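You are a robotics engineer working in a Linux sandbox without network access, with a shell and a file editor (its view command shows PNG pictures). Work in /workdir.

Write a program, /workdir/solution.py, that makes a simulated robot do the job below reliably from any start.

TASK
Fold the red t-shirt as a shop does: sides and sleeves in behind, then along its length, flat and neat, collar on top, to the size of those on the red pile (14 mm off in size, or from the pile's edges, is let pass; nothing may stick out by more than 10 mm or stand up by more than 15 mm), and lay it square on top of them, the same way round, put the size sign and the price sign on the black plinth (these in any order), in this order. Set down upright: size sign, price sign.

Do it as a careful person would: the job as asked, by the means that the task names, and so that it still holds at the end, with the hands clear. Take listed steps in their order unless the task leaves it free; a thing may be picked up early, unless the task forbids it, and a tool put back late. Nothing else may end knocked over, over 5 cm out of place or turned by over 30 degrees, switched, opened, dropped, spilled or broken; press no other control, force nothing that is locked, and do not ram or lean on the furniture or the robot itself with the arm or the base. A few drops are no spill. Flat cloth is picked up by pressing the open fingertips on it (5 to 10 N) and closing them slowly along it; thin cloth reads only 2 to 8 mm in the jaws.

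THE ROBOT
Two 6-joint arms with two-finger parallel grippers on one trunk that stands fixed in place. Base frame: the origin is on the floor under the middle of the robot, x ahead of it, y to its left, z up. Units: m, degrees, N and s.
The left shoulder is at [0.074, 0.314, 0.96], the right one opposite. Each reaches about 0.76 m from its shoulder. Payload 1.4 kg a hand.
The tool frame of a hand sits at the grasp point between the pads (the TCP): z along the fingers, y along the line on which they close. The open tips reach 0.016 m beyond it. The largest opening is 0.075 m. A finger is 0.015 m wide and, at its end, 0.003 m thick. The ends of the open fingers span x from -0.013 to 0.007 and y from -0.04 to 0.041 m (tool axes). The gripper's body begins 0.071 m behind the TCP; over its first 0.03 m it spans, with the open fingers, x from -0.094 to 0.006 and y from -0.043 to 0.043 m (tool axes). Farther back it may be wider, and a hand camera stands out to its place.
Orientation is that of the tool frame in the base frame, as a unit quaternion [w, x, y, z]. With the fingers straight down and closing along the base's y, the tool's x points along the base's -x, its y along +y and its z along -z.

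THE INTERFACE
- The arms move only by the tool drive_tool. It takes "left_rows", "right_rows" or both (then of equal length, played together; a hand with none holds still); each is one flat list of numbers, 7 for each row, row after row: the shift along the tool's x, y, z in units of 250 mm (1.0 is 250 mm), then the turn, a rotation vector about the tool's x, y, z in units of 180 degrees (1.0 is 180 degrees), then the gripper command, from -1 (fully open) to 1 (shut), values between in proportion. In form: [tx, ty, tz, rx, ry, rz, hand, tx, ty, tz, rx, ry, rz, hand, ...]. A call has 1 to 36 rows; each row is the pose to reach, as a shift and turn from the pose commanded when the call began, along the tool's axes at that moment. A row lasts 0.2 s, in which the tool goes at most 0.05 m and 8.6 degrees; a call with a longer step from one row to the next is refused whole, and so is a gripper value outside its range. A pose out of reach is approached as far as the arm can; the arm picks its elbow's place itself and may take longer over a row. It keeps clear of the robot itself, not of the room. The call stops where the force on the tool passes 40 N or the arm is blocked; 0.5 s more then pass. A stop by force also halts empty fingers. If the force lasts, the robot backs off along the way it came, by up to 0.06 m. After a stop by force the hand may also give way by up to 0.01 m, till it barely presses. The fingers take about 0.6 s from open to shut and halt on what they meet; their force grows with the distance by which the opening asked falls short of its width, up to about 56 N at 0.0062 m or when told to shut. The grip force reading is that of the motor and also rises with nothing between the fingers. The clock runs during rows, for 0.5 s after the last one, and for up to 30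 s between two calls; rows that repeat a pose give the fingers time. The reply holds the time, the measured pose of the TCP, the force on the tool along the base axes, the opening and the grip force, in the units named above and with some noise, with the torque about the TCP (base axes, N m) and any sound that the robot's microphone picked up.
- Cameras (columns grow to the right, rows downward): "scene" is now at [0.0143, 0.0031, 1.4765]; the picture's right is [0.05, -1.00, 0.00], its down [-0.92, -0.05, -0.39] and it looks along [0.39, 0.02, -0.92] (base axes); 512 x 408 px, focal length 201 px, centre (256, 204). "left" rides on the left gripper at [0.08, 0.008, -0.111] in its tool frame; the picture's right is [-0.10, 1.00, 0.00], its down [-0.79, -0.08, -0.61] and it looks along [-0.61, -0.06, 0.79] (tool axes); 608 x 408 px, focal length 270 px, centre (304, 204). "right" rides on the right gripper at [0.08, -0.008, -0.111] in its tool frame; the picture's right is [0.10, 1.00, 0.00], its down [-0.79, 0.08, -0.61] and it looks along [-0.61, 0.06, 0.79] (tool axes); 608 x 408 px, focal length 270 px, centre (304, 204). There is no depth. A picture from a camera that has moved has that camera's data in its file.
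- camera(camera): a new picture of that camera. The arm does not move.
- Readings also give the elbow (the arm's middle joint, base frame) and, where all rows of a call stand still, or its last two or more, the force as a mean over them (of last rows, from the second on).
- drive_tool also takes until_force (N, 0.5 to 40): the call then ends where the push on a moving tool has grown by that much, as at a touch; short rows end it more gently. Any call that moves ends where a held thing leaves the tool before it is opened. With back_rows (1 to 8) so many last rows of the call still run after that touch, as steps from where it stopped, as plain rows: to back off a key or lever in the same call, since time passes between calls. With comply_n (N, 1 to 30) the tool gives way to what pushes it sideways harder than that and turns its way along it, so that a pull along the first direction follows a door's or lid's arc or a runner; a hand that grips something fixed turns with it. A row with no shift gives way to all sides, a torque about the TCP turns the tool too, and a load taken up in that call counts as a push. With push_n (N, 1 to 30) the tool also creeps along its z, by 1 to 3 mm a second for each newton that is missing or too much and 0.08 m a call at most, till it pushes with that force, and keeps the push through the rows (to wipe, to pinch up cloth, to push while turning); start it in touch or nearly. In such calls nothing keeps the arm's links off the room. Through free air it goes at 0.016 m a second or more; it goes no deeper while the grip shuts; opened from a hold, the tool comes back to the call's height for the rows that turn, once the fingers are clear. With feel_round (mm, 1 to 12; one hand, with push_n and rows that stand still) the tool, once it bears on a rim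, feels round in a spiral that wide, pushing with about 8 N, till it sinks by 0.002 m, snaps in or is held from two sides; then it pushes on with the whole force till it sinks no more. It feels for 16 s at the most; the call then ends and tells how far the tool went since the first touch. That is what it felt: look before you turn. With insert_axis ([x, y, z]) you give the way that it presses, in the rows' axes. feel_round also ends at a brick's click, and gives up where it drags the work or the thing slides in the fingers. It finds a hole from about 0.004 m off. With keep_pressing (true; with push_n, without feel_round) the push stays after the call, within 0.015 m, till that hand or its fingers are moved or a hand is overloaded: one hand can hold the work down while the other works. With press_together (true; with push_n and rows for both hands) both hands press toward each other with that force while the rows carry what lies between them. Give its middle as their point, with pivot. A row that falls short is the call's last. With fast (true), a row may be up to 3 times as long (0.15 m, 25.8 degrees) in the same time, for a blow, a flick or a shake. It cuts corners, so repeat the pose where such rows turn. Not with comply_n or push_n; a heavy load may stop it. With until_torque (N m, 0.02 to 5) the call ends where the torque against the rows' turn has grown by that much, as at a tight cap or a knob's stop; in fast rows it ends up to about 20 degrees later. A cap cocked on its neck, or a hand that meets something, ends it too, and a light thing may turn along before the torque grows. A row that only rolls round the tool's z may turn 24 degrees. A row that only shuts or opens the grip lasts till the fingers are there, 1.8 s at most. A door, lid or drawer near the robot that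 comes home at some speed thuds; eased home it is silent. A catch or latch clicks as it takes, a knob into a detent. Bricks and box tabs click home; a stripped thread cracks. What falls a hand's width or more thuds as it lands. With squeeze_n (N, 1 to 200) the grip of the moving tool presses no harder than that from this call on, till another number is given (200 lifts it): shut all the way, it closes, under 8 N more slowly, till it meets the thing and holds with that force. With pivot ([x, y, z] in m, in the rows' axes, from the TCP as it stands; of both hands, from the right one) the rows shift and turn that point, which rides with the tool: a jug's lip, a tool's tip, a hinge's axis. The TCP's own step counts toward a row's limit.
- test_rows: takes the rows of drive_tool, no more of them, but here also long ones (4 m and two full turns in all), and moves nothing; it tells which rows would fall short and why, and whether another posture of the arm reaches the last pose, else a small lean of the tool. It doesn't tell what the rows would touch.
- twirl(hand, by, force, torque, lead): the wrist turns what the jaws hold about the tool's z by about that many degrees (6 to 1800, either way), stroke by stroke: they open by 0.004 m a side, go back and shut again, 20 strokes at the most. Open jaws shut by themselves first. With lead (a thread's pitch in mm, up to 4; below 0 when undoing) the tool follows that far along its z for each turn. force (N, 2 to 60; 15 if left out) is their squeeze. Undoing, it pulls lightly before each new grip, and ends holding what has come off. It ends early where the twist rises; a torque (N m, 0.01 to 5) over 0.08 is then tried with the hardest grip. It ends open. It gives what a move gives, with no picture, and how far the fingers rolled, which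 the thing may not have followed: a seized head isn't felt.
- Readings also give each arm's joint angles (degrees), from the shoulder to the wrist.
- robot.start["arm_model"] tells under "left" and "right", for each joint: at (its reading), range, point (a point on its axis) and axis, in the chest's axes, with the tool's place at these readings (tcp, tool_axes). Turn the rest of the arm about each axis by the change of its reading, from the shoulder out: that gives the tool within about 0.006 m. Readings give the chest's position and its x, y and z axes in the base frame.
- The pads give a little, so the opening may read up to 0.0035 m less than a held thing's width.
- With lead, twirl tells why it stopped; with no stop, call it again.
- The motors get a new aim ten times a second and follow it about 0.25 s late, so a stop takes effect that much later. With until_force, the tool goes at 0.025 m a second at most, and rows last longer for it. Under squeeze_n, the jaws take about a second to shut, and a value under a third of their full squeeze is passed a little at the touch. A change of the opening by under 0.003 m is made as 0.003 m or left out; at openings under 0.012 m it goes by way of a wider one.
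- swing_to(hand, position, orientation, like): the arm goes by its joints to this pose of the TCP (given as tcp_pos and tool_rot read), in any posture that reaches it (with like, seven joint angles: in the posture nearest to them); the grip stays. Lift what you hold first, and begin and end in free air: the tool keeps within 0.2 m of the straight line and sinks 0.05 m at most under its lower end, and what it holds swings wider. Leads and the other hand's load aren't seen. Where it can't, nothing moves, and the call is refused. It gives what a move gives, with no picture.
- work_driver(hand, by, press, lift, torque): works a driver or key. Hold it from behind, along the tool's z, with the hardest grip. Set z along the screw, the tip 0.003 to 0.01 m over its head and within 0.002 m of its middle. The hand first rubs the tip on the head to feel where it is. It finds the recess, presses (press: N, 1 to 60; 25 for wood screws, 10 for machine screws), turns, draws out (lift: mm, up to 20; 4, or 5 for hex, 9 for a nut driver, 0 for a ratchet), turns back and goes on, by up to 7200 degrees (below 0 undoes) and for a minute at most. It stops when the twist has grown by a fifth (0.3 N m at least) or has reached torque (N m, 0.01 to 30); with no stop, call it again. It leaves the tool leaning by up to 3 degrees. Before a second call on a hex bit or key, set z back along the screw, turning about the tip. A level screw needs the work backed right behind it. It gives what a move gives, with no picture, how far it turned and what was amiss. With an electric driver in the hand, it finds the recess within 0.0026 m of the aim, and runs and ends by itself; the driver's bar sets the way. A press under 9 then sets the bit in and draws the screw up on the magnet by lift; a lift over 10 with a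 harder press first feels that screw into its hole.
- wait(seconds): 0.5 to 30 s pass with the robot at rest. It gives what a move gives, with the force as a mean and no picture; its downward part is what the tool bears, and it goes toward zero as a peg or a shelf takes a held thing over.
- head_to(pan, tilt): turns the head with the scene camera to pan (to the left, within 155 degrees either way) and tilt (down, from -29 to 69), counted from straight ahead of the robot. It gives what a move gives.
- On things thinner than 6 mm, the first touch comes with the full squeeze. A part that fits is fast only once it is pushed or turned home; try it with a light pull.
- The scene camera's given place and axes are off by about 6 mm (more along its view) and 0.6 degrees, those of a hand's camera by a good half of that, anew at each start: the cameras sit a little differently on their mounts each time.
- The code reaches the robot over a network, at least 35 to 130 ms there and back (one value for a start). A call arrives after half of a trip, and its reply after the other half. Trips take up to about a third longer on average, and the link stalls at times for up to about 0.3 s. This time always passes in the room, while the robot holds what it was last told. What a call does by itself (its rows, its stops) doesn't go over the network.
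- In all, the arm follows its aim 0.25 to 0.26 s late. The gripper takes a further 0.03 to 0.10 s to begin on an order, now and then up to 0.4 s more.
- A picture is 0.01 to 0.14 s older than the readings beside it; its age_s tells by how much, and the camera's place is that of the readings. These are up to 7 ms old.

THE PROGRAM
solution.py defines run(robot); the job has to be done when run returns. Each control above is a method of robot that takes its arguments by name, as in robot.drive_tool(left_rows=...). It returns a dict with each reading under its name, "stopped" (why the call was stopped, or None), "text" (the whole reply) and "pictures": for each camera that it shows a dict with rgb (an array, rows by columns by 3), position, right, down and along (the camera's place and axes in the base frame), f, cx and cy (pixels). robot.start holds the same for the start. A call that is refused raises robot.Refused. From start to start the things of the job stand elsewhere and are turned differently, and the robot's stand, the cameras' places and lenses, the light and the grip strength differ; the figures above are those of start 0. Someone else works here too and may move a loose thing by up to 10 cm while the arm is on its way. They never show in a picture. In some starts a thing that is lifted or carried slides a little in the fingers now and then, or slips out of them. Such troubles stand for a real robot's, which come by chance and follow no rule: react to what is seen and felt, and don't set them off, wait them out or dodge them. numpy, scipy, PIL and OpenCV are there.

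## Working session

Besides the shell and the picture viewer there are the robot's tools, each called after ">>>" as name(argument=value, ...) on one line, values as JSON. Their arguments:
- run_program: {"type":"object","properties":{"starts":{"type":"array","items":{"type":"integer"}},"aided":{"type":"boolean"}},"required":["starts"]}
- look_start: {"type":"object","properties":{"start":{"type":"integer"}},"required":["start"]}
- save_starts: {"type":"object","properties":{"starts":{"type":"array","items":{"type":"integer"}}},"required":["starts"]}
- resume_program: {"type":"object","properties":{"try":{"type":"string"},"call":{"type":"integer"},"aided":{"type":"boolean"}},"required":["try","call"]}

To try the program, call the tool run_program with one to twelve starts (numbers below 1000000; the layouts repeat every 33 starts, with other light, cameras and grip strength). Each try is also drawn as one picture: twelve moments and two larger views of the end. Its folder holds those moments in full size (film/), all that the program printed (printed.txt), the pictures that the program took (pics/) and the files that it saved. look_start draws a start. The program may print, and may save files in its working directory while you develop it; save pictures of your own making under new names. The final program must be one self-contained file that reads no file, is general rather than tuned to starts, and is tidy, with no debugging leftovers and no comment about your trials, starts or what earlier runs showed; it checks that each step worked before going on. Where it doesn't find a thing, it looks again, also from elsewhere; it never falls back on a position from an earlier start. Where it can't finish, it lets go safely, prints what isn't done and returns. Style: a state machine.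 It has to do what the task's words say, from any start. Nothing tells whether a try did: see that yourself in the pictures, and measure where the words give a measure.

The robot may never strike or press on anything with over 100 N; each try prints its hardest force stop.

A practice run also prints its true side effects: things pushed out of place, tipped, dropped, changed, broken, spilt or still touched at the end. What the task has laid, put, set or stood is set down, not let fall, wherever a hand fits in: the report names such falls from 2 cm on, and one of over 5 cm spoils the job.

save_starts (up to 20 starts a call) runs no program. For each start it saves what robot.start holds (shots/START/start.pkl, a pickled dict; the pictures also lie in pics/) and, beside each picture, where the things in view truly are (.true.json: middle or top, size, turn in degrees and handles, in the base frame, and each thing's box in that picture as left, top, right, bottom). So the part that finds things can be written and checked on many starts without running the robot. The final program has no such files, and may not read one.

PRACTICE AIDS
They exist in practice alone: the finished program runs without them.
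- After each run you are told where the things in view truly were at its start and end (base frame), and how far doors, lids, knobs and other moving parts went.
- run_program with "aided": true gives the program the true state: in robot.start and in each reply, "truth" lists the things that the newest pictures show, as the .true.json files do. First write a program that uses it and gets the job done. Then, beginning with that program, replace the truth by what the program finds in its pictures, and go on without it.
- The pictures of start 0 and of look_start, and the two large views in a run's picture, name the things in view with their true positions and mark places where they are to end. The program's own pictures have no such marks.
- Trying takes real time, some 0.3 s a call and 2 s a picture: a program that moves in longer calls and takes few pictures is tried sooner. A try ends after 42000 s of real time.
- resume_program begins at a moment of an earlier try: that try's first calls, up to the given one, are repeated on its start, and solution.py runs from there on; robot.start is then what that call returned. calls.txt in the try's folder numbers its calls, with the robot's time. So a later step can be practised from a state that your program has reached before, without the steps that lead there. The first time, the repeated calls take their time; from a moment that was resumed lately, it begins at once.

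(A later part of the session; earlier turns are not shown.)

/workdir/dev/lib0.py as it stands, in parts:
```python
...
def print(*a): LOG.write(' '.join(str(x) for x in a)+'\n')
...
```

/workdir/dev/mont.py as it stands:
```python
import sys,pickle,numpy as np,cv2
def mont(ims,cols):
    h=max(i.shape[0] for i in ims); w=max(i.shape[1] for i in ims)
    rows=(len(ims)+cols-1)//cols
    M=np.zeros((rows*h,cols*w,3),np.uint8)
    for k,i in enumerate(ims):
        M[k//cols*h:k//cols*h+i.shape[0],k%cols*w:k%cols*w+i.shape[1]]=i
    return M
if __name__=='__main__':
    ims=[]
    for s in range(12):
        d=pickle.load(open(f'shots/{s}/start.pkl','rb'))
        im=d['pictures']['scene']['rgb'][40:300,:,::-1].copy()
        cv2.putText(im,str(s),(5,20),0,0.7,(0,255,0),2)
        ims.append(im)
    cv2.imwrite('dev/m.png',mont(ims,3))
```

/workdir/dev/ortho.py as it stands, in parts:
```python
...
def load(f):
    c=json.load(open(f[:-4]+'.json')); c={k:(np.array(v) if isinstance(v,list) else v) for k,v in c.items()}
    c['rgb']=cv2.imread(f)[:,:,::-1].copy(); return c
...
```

```bash
cd /workdir; ls runs/011_start16 runs/011_start379; cat dev/v.py; cat dev/ortho.py; tail -30 runs/011_start379/log.txt | cut -c1-260
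```

```text
runs/011_start16:
calls.txt
film
film.png
log.txt
pics
printed.txt
solution.py
v01_look_s.json
v01_look_s.png
v02_look_s.json
v02_look_s.png
v03_look_s.json
v03_look_s.png
v04_look_s.json
v04_look_s.png
v05_leftdone_s.json
v05_leftdone_s.png
v06_look_s.json
v06_look_s.png
v07_look_s.json
v07_look_s.png
v08_look_s.json
v08_look_s.png
v09_rightdone_s.json
v09_rightdone_s.png
v10_look_s.json
v10_look_s.png
v11_strip_l.json
v11_strip_l.png
v12_hem_r.json
v12_hem_r.png
v13_look_s.json
v13_look_s.png
v14_mid_s.json
v14_mid_s.png
v15_mid_l.json
v15_mid_l.png
v16_end_l.json
v16_end_l.png
v17_look_s.json
v17_look_s.png
v18_folded_s.json
v18_folded_s.png
v19_side_l.json
v19_side_l.png
v20_folded_l.json
v20_folded_l.png

runs/011_start379:
calls.txt
film
film.png
log.txt
pics
printed.txt
solution.py
v01_look_s.json
v01_look_s.png
v02_look_s.json
v02_look_s.png
v03_look_s.json
v03_look_s.png
v04_look_s.json
v04_look_s.png
v05_look_s.json
v05_look_s.png
v06_leftdone_s.json
v06_leftdone_s.png
v07_look_s.json
v07_look_s.png
v08_look_s.json
v08_look_s.png
v09_look_s.json
v09_look_s.png
v10_look_s.json
v10_look_s.png
v11_look_s.json
v11_look_s.png
v12_rightdone_s.json
v12_rightdone_s.png
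v13_look_s.json
v13_look_s.png
v14_strip_l.json
v14_strip_l.png
v15_hem_r.json
v15_hem_r.png
v16_look_s.json
v16_look_s.png
v17_mid_s.json
v17_mid_s.png
v18_mid_l.json
v18_mid_l.png
v19_end_l.json
v19_end_l.png
v20_look_s.json
v20_look_s.png
v21_look_s.json
v21_look_s.png
v22_folded_s.json
v22_folded_s.png
v23_side_l.json
v23_side_l.png
v24_folded_l.json
v24_folded_l.png
import sys,cv2,numpy as np,glob
sys.path.insert(0,'/workdir/dev')
from mont import mont
# usage: v.py cols scale file[:x0,y0,x1,y1] ...
cols=int(sys.argv[1]);sc=float(sys.argv[2]);ims=[]
for a in sys.argv[3:]:
    f,*c=a.split(':')
    for g in sorted(glob.glob(f)):
        im=cv2.imread(g)
        if c:
            x0,y0,x1,y1=map(int,c[0].split(','));im=im[y0:y1,x0:x1]
        s=float(c[1]) if len(c)>1 else sc
        im=cv2.resize(im,None,fx=s,fy=s,interpolation=cv2.INTER_CUBIC if s>1 else cv2.INTER_AREA)
        cv2.putText(im,g.split('/')[-1][:-4],(3,14),0,0.5,(0,255,0),1)
        ims.append(im)
cv2.imwrite('/workdir/dev/m.png',mont(ims,cols))
import json,cv2,numpy as np
def load(f):
    c=json.load(open(f[:-4]+'.json')); c={k:(np.array(v) if isinstance(v,list) else v) for k,v in c.items()}
    c['rgb']=cv2.imread(f)[:,:,::-1].copy(); return c
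def proj(c,P):
    d=P-c['position']; z=d@c['along']
    return c['cx']+c['f']*(d@c['right'])/z, c['cy']+c['f']*(d@c['down'])/z
def ortho(c,x0,x1,y0,y1,z=0.743,res=0.001,grid=0.05):
    X,Y=np.meshgrid(np.arange(x1,x0,-res),np.arange(y1,y0,-res),indexing='ij')
    u,v=proj(c,np.stack([X,Y,np.full_like(X,z)],-1))
    im=cv2.remap(c['rgb'][:,:,::-1],(u-.5).astype('f4'),(v-.5).astype('f4'),cv2.INTER_CUBIC)
    if grid:
        for x in np.arange(np.ceil(x0/grid)*grid,x1,grid):
            r=int((x1-x)/res); cv2.putText(im,'%.2f'%x,(0,r+4),0,0.35,(255,0,0),1)
            for y in np.arange(np.ceil(y0/grid)*grid,y1,grid):
                q=int((y1-y)/res); cv2.circle(im,(q,r),1,(255,255,0),-1)
        for y in np.arange(np.ceil(y0/grid)*grid,y1,grid):
            cv2.putText(im,'%.2f'%y,(int((y1-y)/res)-14,im.shape[0]-3),0,0.35,(255,0,0),1)
    return im
if __name__=='__main__':
    import sys,glob
    from mont import mont
    cols=int(sys.argv[1]); box=list(map(float,sys.argv[2].split(','))); ims=[]
    for a in sys.argv[3:]:
        for f in sorted(glob.glob(a)):
            im=ortho(load(f),*box); cv2.putText(im,f.split('/')[1].split('_')[1]+' '+f.split('/')[-1][:-4],(30,14),0,0.5,(0,120,0),1); ims.append(im)
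    cv2.imwrite('/workdir/dev/m.png',mont(ims,cols))
  #89 t=139.6 r n=10 tip=[220.6 -11.6  18.8] d=[ 0. -1. -1.] z=[ 0. -0. -1.] F=[1.5, 3.6, -1.0] w=2.8 gf=39.7 wall=424   
  pic v16_look_s
   truth [0.388, 0.008, 0.747] top 0.772 [[0.212, -0.055, 0.741], [0.21, 0.026, 0.772], [0.481, -0.014, 0.753], [0.474, 0.047, 0.757]] [0.548, 0.019, 0.742]
strip (0.1961 -0.0123 4.1) 78 287
 here [ 0.0244 -0.0011]
  #91 t=143.5 r n=16 tip=[360.1  -1.8 142.4] d=[ 0. -1.  1.] z=[ 0.  0. -1.] F=[-7.2, -8.2, -1.6] w=2.8 gf=39.8 wall=463   
  pic v17_mid_s
   truth [0.415, 0.012, 0.774] top 0.896 [[0.429, -0.053, 0.81], [0.381, 0.049, 0.896], [0.476, -0.015, 0.753], [0.47, 0.046, 0.757]] [0.543, 0.018, 0.742]
  pic v18_mid_l
  #94 t=147.4 r n=16 tip=[497.9  10.1  30.9] d=[-1.  1.  1.] z=[ 0.15  0.11 -0.98] F=[0.3, -1.2, 2.2] w=2.8 gf=39.8 wall=510   
  pic v19_end_l
  pic v20_look_s
   truth [0.448, 0.016, 0.755] top 0.803 [[0.493, -0.024, 0.757], [0.506, 0.062, 0.76], [0.476, -0.015, 0.751], [0.47, 0.047, 0.756]] [0.543, 0.018, 0.742]
   fold at 170.1 slope 0.030 scatter 1.9 [0.3026 0.0006]
  #97 t=148.4 r n=1 tip=[501.1   9.9  31.2] d=[-1.  0.  1.] z=[ 0.15  0.11 -0.98] F=[-5.6, -3.2, 0.1] w=2.8 gf=39.6 wall=523   
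  pic v21_look_s
   truth [0.449, 0.016, 0.755] top 0.803 [[0.494, -0.024, 0.757], [0.507, 0.063, 0.759], [0.477, -0.015, 0.751], [0.47, 0.047, 0.756]] [0.543, 0.018, 0.742]
   fold at 170.6 slope 0.028 scatter 1.7 [0.3058 0.0002]
  #99 t=149.8 r n=1 tip=[501.5  10.3  17. ] d=[-1.  1.  2.] z=[ 0.15  0.11 -0.98] F=[-0.8, 0.3, 1.4] w=29.7 gf=0.0 wall=539   
  #100 t=151.1 r n=3 tip=[526.1  10.6  14. ] d=[-1. -1.  0.] z=[ 0.21  0.15 -0.97] F=[9.5, 8.4, -1.6] w=29.7 gf=0.1 wall=552   
  #101 t=152.3 r n=3 tip=[551.5  13.3  17. ] d=[-1. -0.  1.] z=[ 0.28  0.19 -0.94] F=[-8.2, -5.2, 0.9] w=29.7 gf=0.1 wall=560   
  #102 t=153.7 r n=4 tip=[551.9  13.4  87.9] d=[-0.  0. -2.] z=[ 0.31  0.21 -0.93] F=[-3.6, -3.1, -1.4] w=29.7 gf=0.1 wall=564   
  #103 t=159.9 r n=28 tip=[ 173.3 -562.3  232. ] d=[ 1. -1. -0.] z=[-0.05  0.   -1.  ] F=[1.8, -3.9, 1.2] w=29.7 gf=0.0 wall=567   
  pic v22_folded_s
   truth [0.448, 0.016, 0.753] top 0.8 [[0.493, -0.024, 0.755], [0.507, 0.064, 0.754], [0.476, -0.015, 0.751], [0.469, 0.048, 0.751]] [0.543, 0.018, 0.742]
  PROF folded         L  nan  nan  nan   62   88   91   87 | R  nan  nan  nan   60   79   78   77 | W  nan  nan  nan  123  166  169  165
  pic v23_side_l
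  #106 t=163.3 l n=13 tip=[432.7  33.9 161.1] d=[-1. -1.  1.] z=[ 0.13 -0.05 -0.99] F=[7.6, -4.4, 0.7] w=75.0 gf=0.1 wall=570   
  pic v24_folded_l
  #108 t=168.2 l n=21 tip=[192.7 573.6 231.5] d=[ 0.  1. -3.] z=[ 0.04  0.02 -1.  ] F=[1.8, 3.3, 1.8] w=75.0 gf=0.1 wall=573   
```

```bash
cd /workdir; python3 dev/v.py 3 1 runs/011_start379/v*_strip_l.png runs/011_start379/v*_hem_r.png runs/011_start379/v*_mid_l.png runs/011_start379/v*_end_l.png runs/011_start379/v*_side_l.png runs/011_start379/v*_folded_l.png runs/011_start16/v*_mid_l.png runs/011_start16/v*_end_l.png runs/011_start16/v*_folded_l.png
```

```text
(no output)
```

View /workdir/dev/m.png

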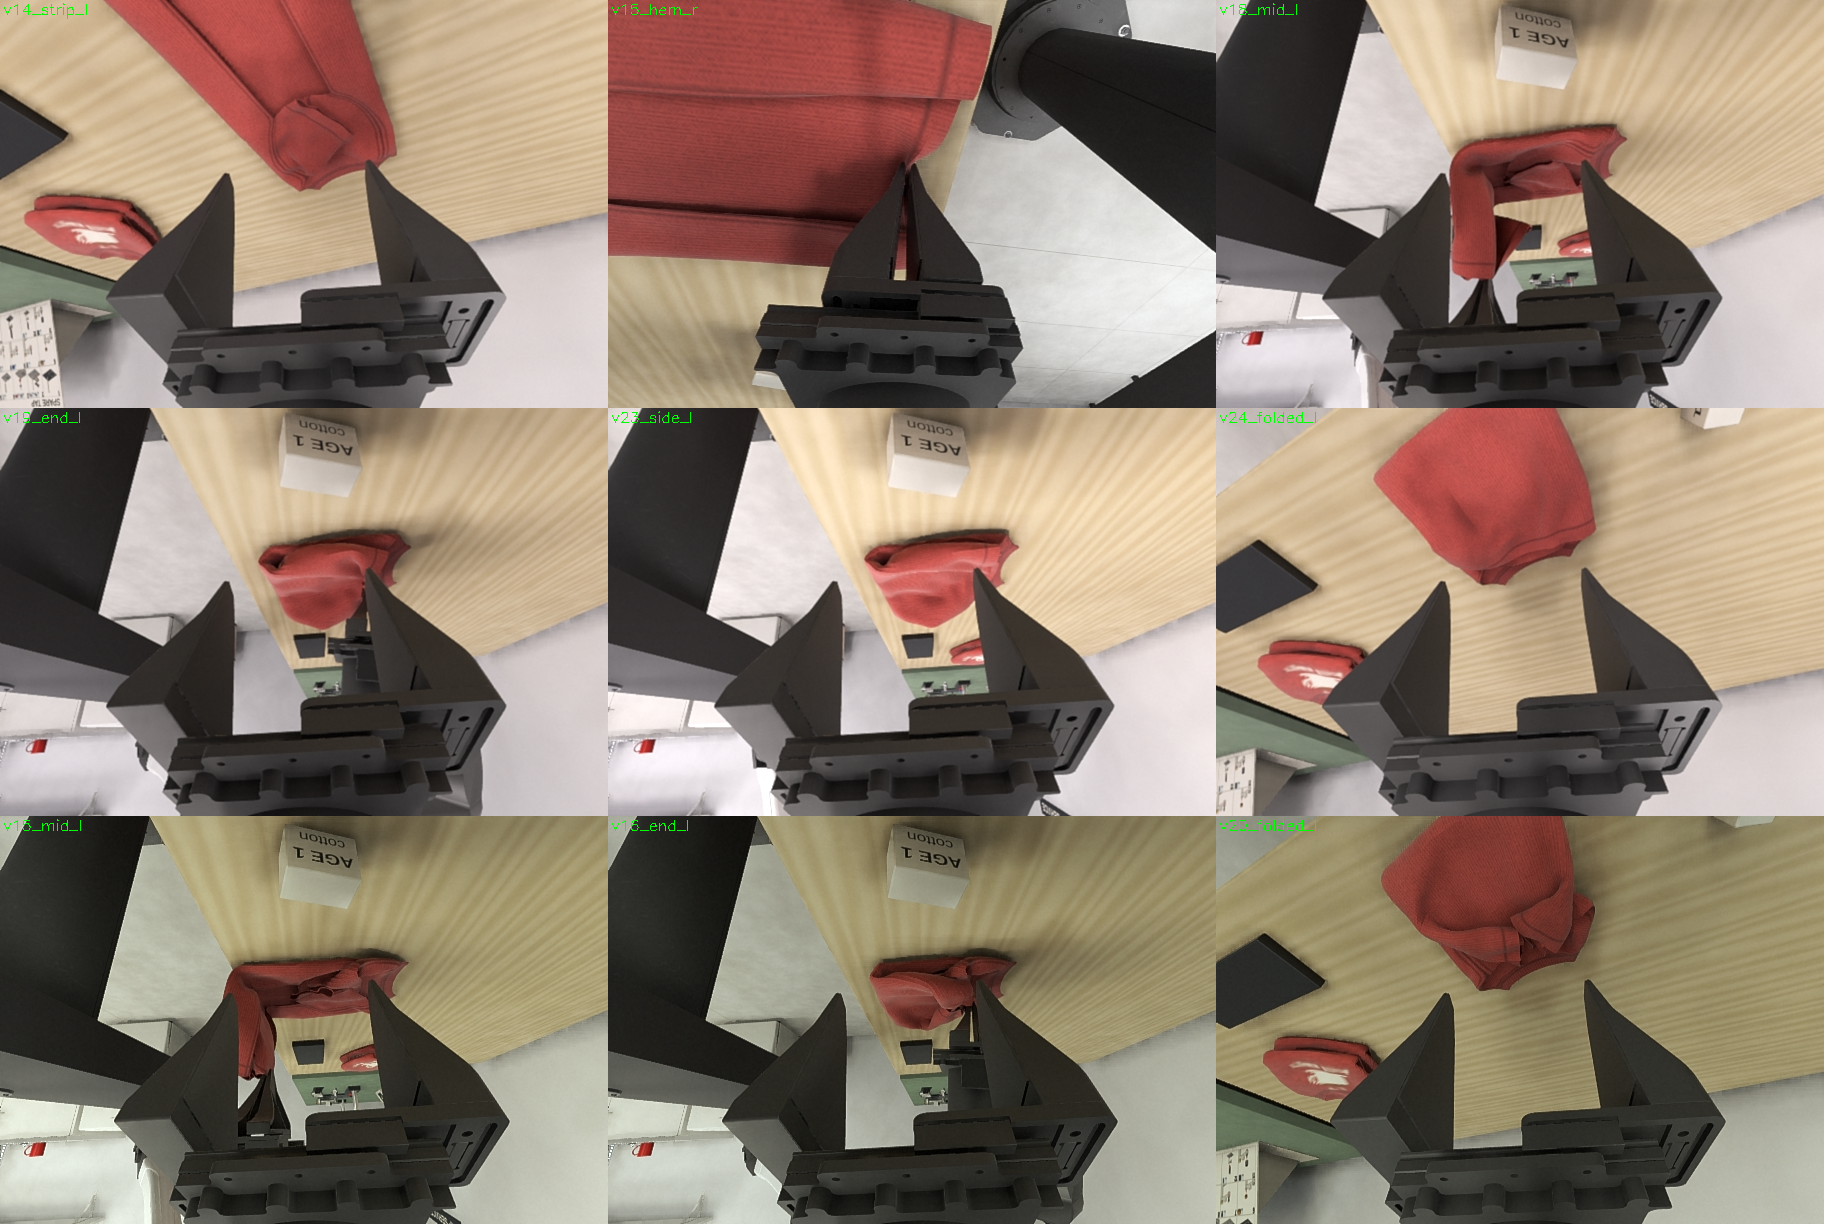

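```bash
cd /workdir; cat dev/list.py; ls shots | head -50 | tr '\n' ' '; ls shots/16 shots/16/pics; python3 -c "
import json
for t in json.load(open('shots/16/pics/000_scene.true.json')) if isinstance(json.load(open('shots/16/pics/000_scene.true.json')),list) else json.load(open('shots/16/pics/000_scene.true.json')).items(): print(t)"
```

```text
import json,pickle,numpy as np,glob,os
for s in range(33):
    if not os.path.exists(f'shots/{s}'): continue
    th={}
    for c in ['scene','left','right']:
        for t in json.load(open(f'shots/{s}/pics/000_{c}.true.json'))['things']:
            th.setdefault(t['name']+str(t.get('centre',[0,0,0])[2]) if 'folded' in t['name'] else t['name'],t)
    d=pickle.load(open(f'shots/{s}/start.pkl','rb'))
    print('==',s,'L',d['left_tcp_pos'],'R',d['right_tcp_pos'],d.get('head pan, tilt'), d['chest position'], 'f',[p['f'] for p in d['pictures'].values()])
    for k,t in th.items():
        if k=='red t-shirt':
            c=np.array(t['own_corners']);n=np.array(t['neck']);h=(c[0]+c[1])/2
            print('  shirt',t['centre'],'hem w %.3f span %.3f len %.3f yaw %.1f'%(np.linalg.norm(c[0]-c[1]),np.linalg.norm(c[2]-c[3]),np.linalg.norm(n-h),np.degrees(np.arctan2(*(n-h)[1::-1]))),'hem',h.round(3),'neck',n)
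        else: print('  ',k,t.get('centre',t.get('top')),t['size'],t['yaw'])
0 1 10 11 12 13 14 15 16 17 18 19 2 20 21 22 23 24 25 26 27 28 29 3 30 31 32 4 5 6 7 8 9 shots/16:
pics
start.pkl

shots/16/pics:
000_left.json
000_left.png
000_left.true.json
000_right.json
000_right.png
000_right.true.json
000_scene.json
000_scene.png
000_scene.true.json
('time_s', 0.0)
('things', [{'name': 'red t-shirt', 'centre': [0.521, 0.005, 0.742], 'corners': [[0.341, -0.134, 0.742], [0.613, -0.202, 0.743], [0.604, 0.216, 0.743], [0.336, 0.136, 0.745]], 'top_z': 0.749, 'own_corners': [[0.341, -0.134, 0.742], [0.336, 0.136, 0.745], [0.604, 0.216, 0.743], [0.613, -0.202, 0.743]], 'lies_open': 1.0, 'neck': [0.681, 0.008, 0.742], 'box': [210, 163, 313, 237]}, {'name': 'size sign', 'centre': [0.439, 0.212, 0.761], 'size': [0.052, 0.026, 0.042], 'yaw': 163.0, 'tilt': 0, 'foot_top_z': [0.74, 0.782], 'box': [198, 197, 213, 216]}, {'name': 'black plinth', 'top': [0.415, -0.34, 0.755], 'size': [0.184, 0.07], 'yaw': -90.0}, {'name': 'price sign', 'centre': [0.411, 0.391, 0.761], 'size': [0.052, 0.026, 0.042], 'yaw': -156.0, 'tilt': 0, 'foot_top_z': [0.74, 0.782], 'box': [149, 202, 162, 221]}])
```

```bash
cd /workdir; cat > dev/piles.py <<'E'
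import json,numpy as np
def things(s):
    th=[]
    for c in ['scene','left','right']:
        th+=json.load(open(f'/workdir/shots/{s}/pics/000_{c}.true.json'))['things']
    return th
if __name__=='__main__':
  for s in range(33):
    th=things(s); p=[t for t in th if 'folded' in t['name'] or 'pile' in t['name']]
    pl=[t for t in th if 'plinth' in t['name']]
    if not p: print(s,'none',pl[0]['top'] if pl else None); continue
    t=p[-1]; c=np.array(t.get('centre',t.get('top'))); col=(t['yaw']+90+180)%360-180
    near=c[:2]-0.089*np.array([np.cos(np.radians(col)),np.sin(np.radians(col))])
    sw=np.degrees(np.arctan2(near[1]+0.3,near[0]-0.06))
    print(s,t['name'],len(p),c,'col %.0f swing %.0f c-sw %.0f dist %.2f'%(col,sw,col-sw,np.hypot(near[1]+0.3,near[0]-0.06)),pl[0]['top'] if pl else None)
  print(p)
E
python3 dev/piles.py; ls runs/011_start16/pics | head; cat runs/011_start16/printed.txt | head
```

```text
0 folded red t-shirt 6 [ 0.57  -0.282  0.75 ] col -18 swing 6 c-sw -24 dist 0.43 [0.415, -0.34, 0.755]
1 folded red t-shirt 6 [ 0.484 -0.426  0.75 ] col -7 swing -19 c-sw 12 dist 0.35 [0.315, -0.44, 0.755]
2 folded red t-shirt 6 [ 0.515 -0.337  0.75 ] col -9 swing -4 c-sw -5 dist 0.37 [0.265, -0.34, 0.755]
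3 folded red t-shirt 6 [ 0.566 -0.347  0.75 ] col 2 swing -7 c-sw 9 dist 0.42 [0.315, -0.39, 0.755]
4 folded red t-shirt 6 [ 0.578 -0.275  0.75 ] col 7 swing 2 c-sw 5 dist 0.43 [0.365, -0.34, 0.755]
5 folded red t-shirt 6 [ 0.576 -0.302  0.75 ] col -3 swing 0 c-sw -3 dist 0.43 [0.365, -0.34, 0.755]
6 folded red t-shirt 6 [ 0.577 -0.396  0.75 ] col 6 swing -14 c-sw 20 dist 0.44 [0.315, -0.44, 0.755]
7 none [0.365, -0.44, 0.755]
8 folded red t-shirt 3 [ 0.567 -0.526  0.77 ] col -20 swing -25 c-sw 5 dist 0.47 [0.415, -0.44, 0.755]
9 folded red t-shirt 6 [ 0.557 -0.383  0.75 ] col 14 swing -14 c-sw 28 dist 0.42 [0.365, -0.44, 0.755]
10 folded red t-shirt 6 [ 0.561 -0.4    0.75 ] col -24 swing -9 c-sw -15 dist 0.42 [0.315, -0.44, 0.755]
11 folded red t-shirt 6 [ 0.569 -0.272  0.75 ] col 1 swing 4 c-sw -3 dist 0.42 [0.365, -0.29, 0.755]
12 folded red t-shirt 6 [ 0.464 -0.312  0.75 ] col 5 swing -4 c-sw 9 dist 0.32 [0.315, -0.29, 0.755]
13 none [0.415, -0.39, 0.755]
14 none [0.365, -0.44, 0.755]
15 folded red t-shirt 3 [ 0.455 -0.413  0.77 ] col -8 swing -18 c-sw 10 dist 0.32 [0.315, -0.34, 0.755]
16 none [0.415, -0.34, 0.755]
17 folded red t-shirt 6 [ 0.586 -0.343  0.75 ] col -5 swing -5 c-sw -0 dist 0.44 [0.315, -0.39, 0.755]
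18 none [0.365, -0.44, 0.755]
19 folded red t-shirt 6 [ 0.561 -0.46   0.75 ] col 31 swing -26 c-sw 57 dist 0.47 [0.415, -0.44, 0.755]
20 none [0.415, -0.49, 0.755]
21 none [0.365, -0.39, 0.755]
22 folded red t-shirt 6 [ 0.403 -0.48   0.75 ] col -5 swing -34 c-sw 29 dist 0.31 [0.265, -0.39, 0.755]
23 none [0.265, -0.44, 0.755]
24 none [0.365, -0.39, 0.755]
25 folded red t-shirt 6 [ 0.492 -0.393  0.75 ] col 27 swing -21 c-sw 48 dist 0.38 [0.315, -0.44, 0.755]
26 folded red t-shirt 6 [ 0.44  -0.465  0.75 ] col -36 swing -20 c-sw -16 dist 0.33 [0.265, -0.49, 0.755]
27 folded red t-shirt 6 [ 0.52  -0.282  0.75 ] col -19 swing 7 c-sw -26 dist 0.38 [0.315, -0.29, 0.755]
28 folded red t-shirt 6 [ 0.591 -0.447  0.75 ] col -5 swing -17 c-sw 12 dist 0.46 [0.365, -0.44, 0.755]
29 folded red t-shirt 6 [ 0.457 -0.44   0.75 ] col -24 swing -18 c-sw -6 dist 0.33 [0.265, -0.39, 0.755]
30 none [0.365, -0.34, 0.755]
31 folded red t-shirt 6 [ 0.518 -0.306  0.75 ] col -9 swing 1 c-sw -10 dist 0.37 [0.365, -0.34, 0.755]
32 folded red t-shirt 6 [ 0.498 -0.222  0.75 ] col 10 swing 10 c-sw -0 dist 0.36 [0.315, -0.29, 0.755]
[{'name': 'folded red t-shirt', 'centre': [0.501, -0.23, 0.77], 'size': [0.163, 0.178, 0.02], 'yaw': -77.0, 'tilt': 0, 'foot_top_z': [0.76, 0.78], 'box': [303, 208, 346, 240]}, {'name': 'folded red t-shirt', 'centre': [0.498, -0.222, 0.75], 'size': [0.163, 0.178, 0.02], 'yaw': -80.0, 'tilt': 0, 'foot_top_z': [0.738, 0.762], 'box': [304, 220, 343, 243]}, {'name': 'folded red t-shirt', 'centre': [0.501, -0.23, 0.77], 'size': [0.163, 0.178, 0.02], 'yaw': -77.0, 'tilt': 0, 'foot_top_z': [0.76, 0.78]}, {'name': 'folded red t-shirt', 'centre': [0.498, -0.222, 0.75], 'size': [0.163, 0.178, 0.02], 'yaw': -80.0, 'tilt': 0, 'foot_top_z': [0.738, 0.762]}, {'name': 'folded red t-shirt',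 'centre': [0.501, -0.23, 0.77], 'size': [0.163, 0.178, 0.02], 'yaw': -77.0, 'tilt': 0, 'foot_top_z': [0.76, 0.78], 'box': [98, 196, 231, 271]}, {'name': 'folded red t-shirt', 'centre': [0.498, -0.222, 0.75], 'size': [0.163, 0.178, 0.02], 'yaw': -80.0, 'tilt': 0, 'foot_top_z': [0.738, 0.762], 'box': [108, 185, 234, 260]}]
000_left.json
000_left.png
000_right.json
000_right.png
000_scene.json
000_scene.png
006_scene.json
006_scene.png
009_left.json
009_left.png
```

```bash
cd /workdir; python3 dev/ortho.py 4 0.35,0.75,-0.6,-0.2,0.775,0.001 runs/011_start{16,49,82,115}/v01_look_s.png; cp dev/m.png dev/m2.png; python3 dev/v.py 3 1 shots/32/pics/000_right.png shots/0/pics/000_right.png shots/25/pics/000_right.png runs/011_start16/pics/006_scene.png; python3 - <<'E'
import cv2,numpy as np
a=cv2.imread('/workdir/dev/m2.png');b=cv2.imread('/workdir/dev/m.png')
w=max(a.shape[1],b.shape[1]); p=lambda i:np.pad(i,((0,0),(0,w-i.shape[1]),(0,0)))
cv2.imwrite('/workdir/dev/m.png',np.vstack([p(a),p(b)]))
E
```

```text
(no output)
```

View /workdir/dev/m.png

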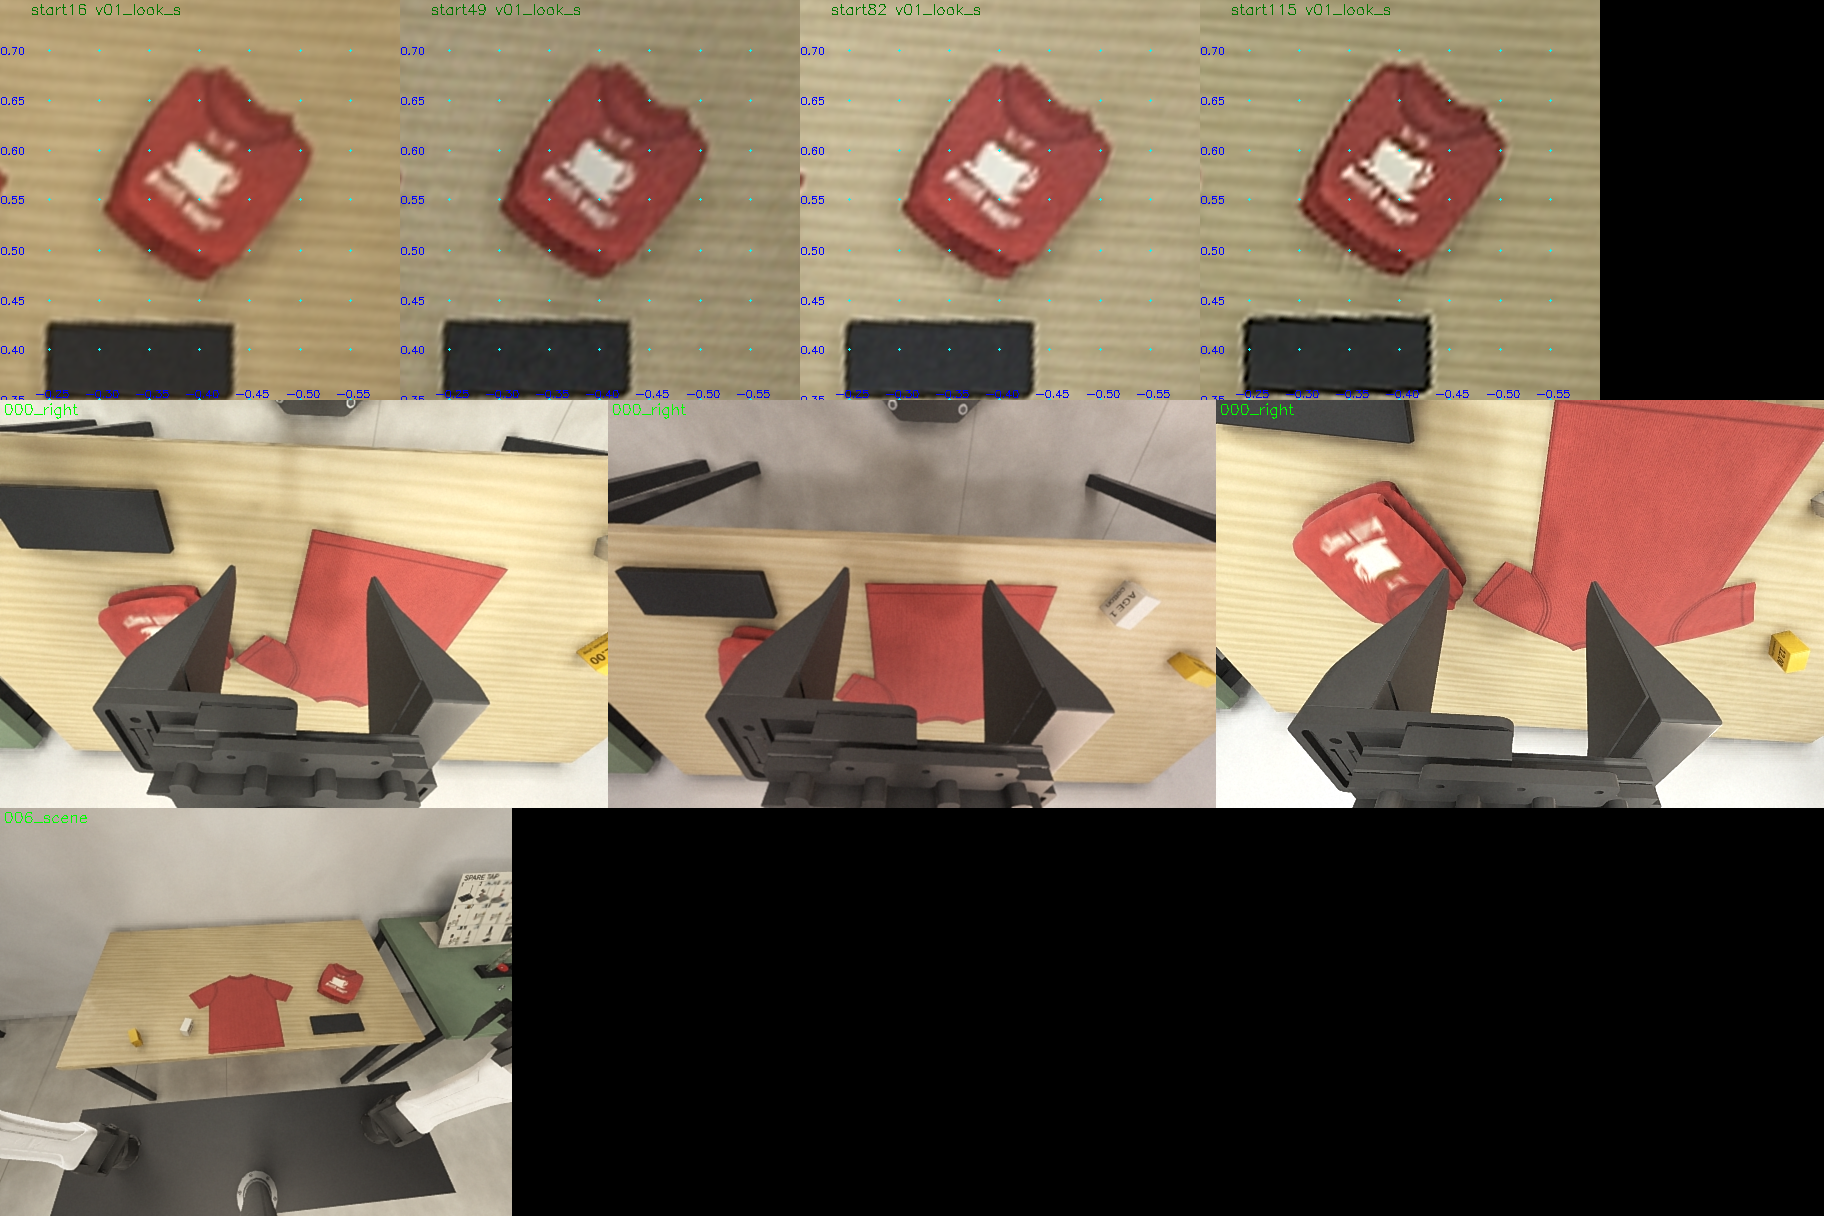

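```bash
cd /workdir; cat > dev/l2.py <<'E'
import sys; sys.path.insert(0,'/workdir/dev')
from piles import *
for s in range(33):
    th=things(s); sh=[t for t in th if t['name']=='red t-shirt'][0]
    c=np.array(sh['own_corners']);n=np.array(sh['neck']);h=(c[0]+c[1])/2
    g=lambda n:([t for t in th if n in t['name']]+[{}])[0]
    f=lambda t:'(%.2f %.2f %4d)'%(*t['centre'][:2],t['yaw']) if t else 'none'
    print('%2d hem %.3f %6.3f yaw %5.1f'%(s,h[0],h[1],np.degrees(np.arctan2(*(n-h)[1::-1]))),'size',f(g('size')),'price',f(g('price')),'plinth',g('plinth')['top'][:2])
E
python3 dev/l2.py
```

```text
 0 hem 0.390  0.026 yaw   1.1 size (0.40 0.26  -17) price (0.53 0.43 -111) plinth [0.415, -0.34]
 1 hem 0.312 -0.038 yaw  -6.3 size (0.40 0.32 -104) price (0.47 0.22 -118) plinth [0.315, -0.44]
 2 hem 0.291  0.010 yaw   5.2 size (0.25 0.46  -86) price (0.26 0.31  153) plinth [0.265, -0.34]
 3 hem 0.268  0.026 yaw  -2.4 size (0.30 0.26   51) price (0.41 0.35   16) plinth [0.315, -0.39]
 4 hem 0.366  0.000 yaw   3.5 size (0.42 0.24  159) price (0.64 0.32 -140) plinth [0.365, -0.34]
 5 hem 0.331 -0.011 yaw   7.0 size (0.47 0.46  -97) price (0.37 0.26 -153) plinth [0.365, -0.34]
 6 hem 0.267 -0.081 yaw  -5.5 size (0.34 0.14  160) price (0.39 0.23  163) plinth [0.315, -0.44]
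 7 hem 0.357 -0.015 yaw  -2.6 size (0.37 0.26   30) price (0.41 0.14   33) plinth [0.365, -0.44]
 8 hem 0.363 -0.054 yaw  -3.3 size (0.44 0.27  -99) price (0.48 0.12  170) plinth [0.415, -0.44]
 9 hem 0.300 -0.068 yaw   1.8 size (0.39 0.12 -124) price (0.58 0.33 -101) plinth [0.365, -0.44]
10 hem 0.278  0.024 yaw   0.1 size (0.38 0.39  164) price (0.59 0.20  -84) plinth [0.315, -0.44]
11 hem 0.365  0.043 yaw  15.3 size (0.47 0.39   73) price (0.54 0.45  165) plinth [0.365, -0.29]
12 hem 0.296  0.032 yaw  15.2 size (0.32 0.36 -120) price (0.45 0.44  -40) plinth [0.315, -0.29]
13 hem 0.394 -0.061 yaw   9.4 size (0.37 0.25 -173) price (0.43 0.17  -61) plinth [0.415, -0.39]
14 hem 0.341 -0.066 yaw  -2.4 size (0.34 0.18   16) price (0.55 0.22  -72) plinth [0.365, -0.44]
15 hem 0.283  0.002 yaw   4.6 size (0.39 0.22  -12) price (0.31 0.26   66) plinth [0.315, -0.34]
16 hem 0.339  0.001 yaw   1.2 size (0.44 0.21  163) price (0.41 0.39 -156) plinth [0.415, -0.34]
17 hem 0.314 -0.045 yaw   8.9 size (0.37 0.31   51) price (0.47 0.33  165) plinth [0.315, -0.39]
18 hem 0.327 -0.077 yaw  -4.1 size (0.37 0.21    1) price (0.37 0.29  145) plinth [0.365, -0.44]
19 hem 0.406 -0.106 yaw   4.3 size (0.40 0.20 -114) price (0.48 0.34  150) plinth [0.415, -0.44]
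20 hem 0.360 -0.031 yaw  -3.1 size (0.42 0.21  -69) price (0.51 0.13  -42) plinth [0.415, -0.49]
21 hem 0.365 -0.052 yaw   7.1 size (0.39 0.35  -58) price (0.34 0.27  123) plinth [0.365, -0.39]
22 hem 0.296 -0.063 yaw  13.3 size (0.25 0.28  -47) price (0.41 0.27  -65) plinth [0.265, -0.39]
23 hem 0.275 -0.113 yaw   2.8 size (0.34 0.40  -74) price (0.27 0.27 -132) plinth [0.265, -0.44]
24 hem 0.370 -0.048 yaw   6.8 size (0.40 0.30   91) price (0.44 0.37    8) plinth [0.365, -0.39]
25 hem 0.290 -0.074 yaw   0.1 size (0.36 0.12  -39) price (0.59 0.22   30) plinth [0.315, -0.44]
26 hem 0.259 -0.064 yaw  -8.0 size (0.38 0.16  -49) price (0.56 0.15  113) plinth [0.265, -0.49]
27 hem 0.247  0.092 yaw   2.4 size (0.38 0.38 -127) price (0.45 0.37  -50) plinth [0.315, -0.29]
28 hem 0.310 -0.091 yaw   7.5 size (0.33 0.23  -93) price (0.48 0.28    0) plinth [0.365, -0.44]
29 hem 0.251  0.012 yaw   2.4 size (0.27 0.31    3) price (0.39 0.28   78) plinth [0.265, -0.39]
30 hem 0.291  0.042 yaw  -2.3 size (0.47 0.29   -9) price (0.57 0.39   51) plinth [0.365, -0.34]
31 hem 0.328  0.037 yaw  -3.1 size (0.40 0.47  -28) price (0.53 0.28   75) plinth [0.365, -0.34]
32 hem 0.340  0.115 yaw  -9.7 size (0.32 0.37  116) price (0.50 0.47  -26) plinth [0.315, -0.29]
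```

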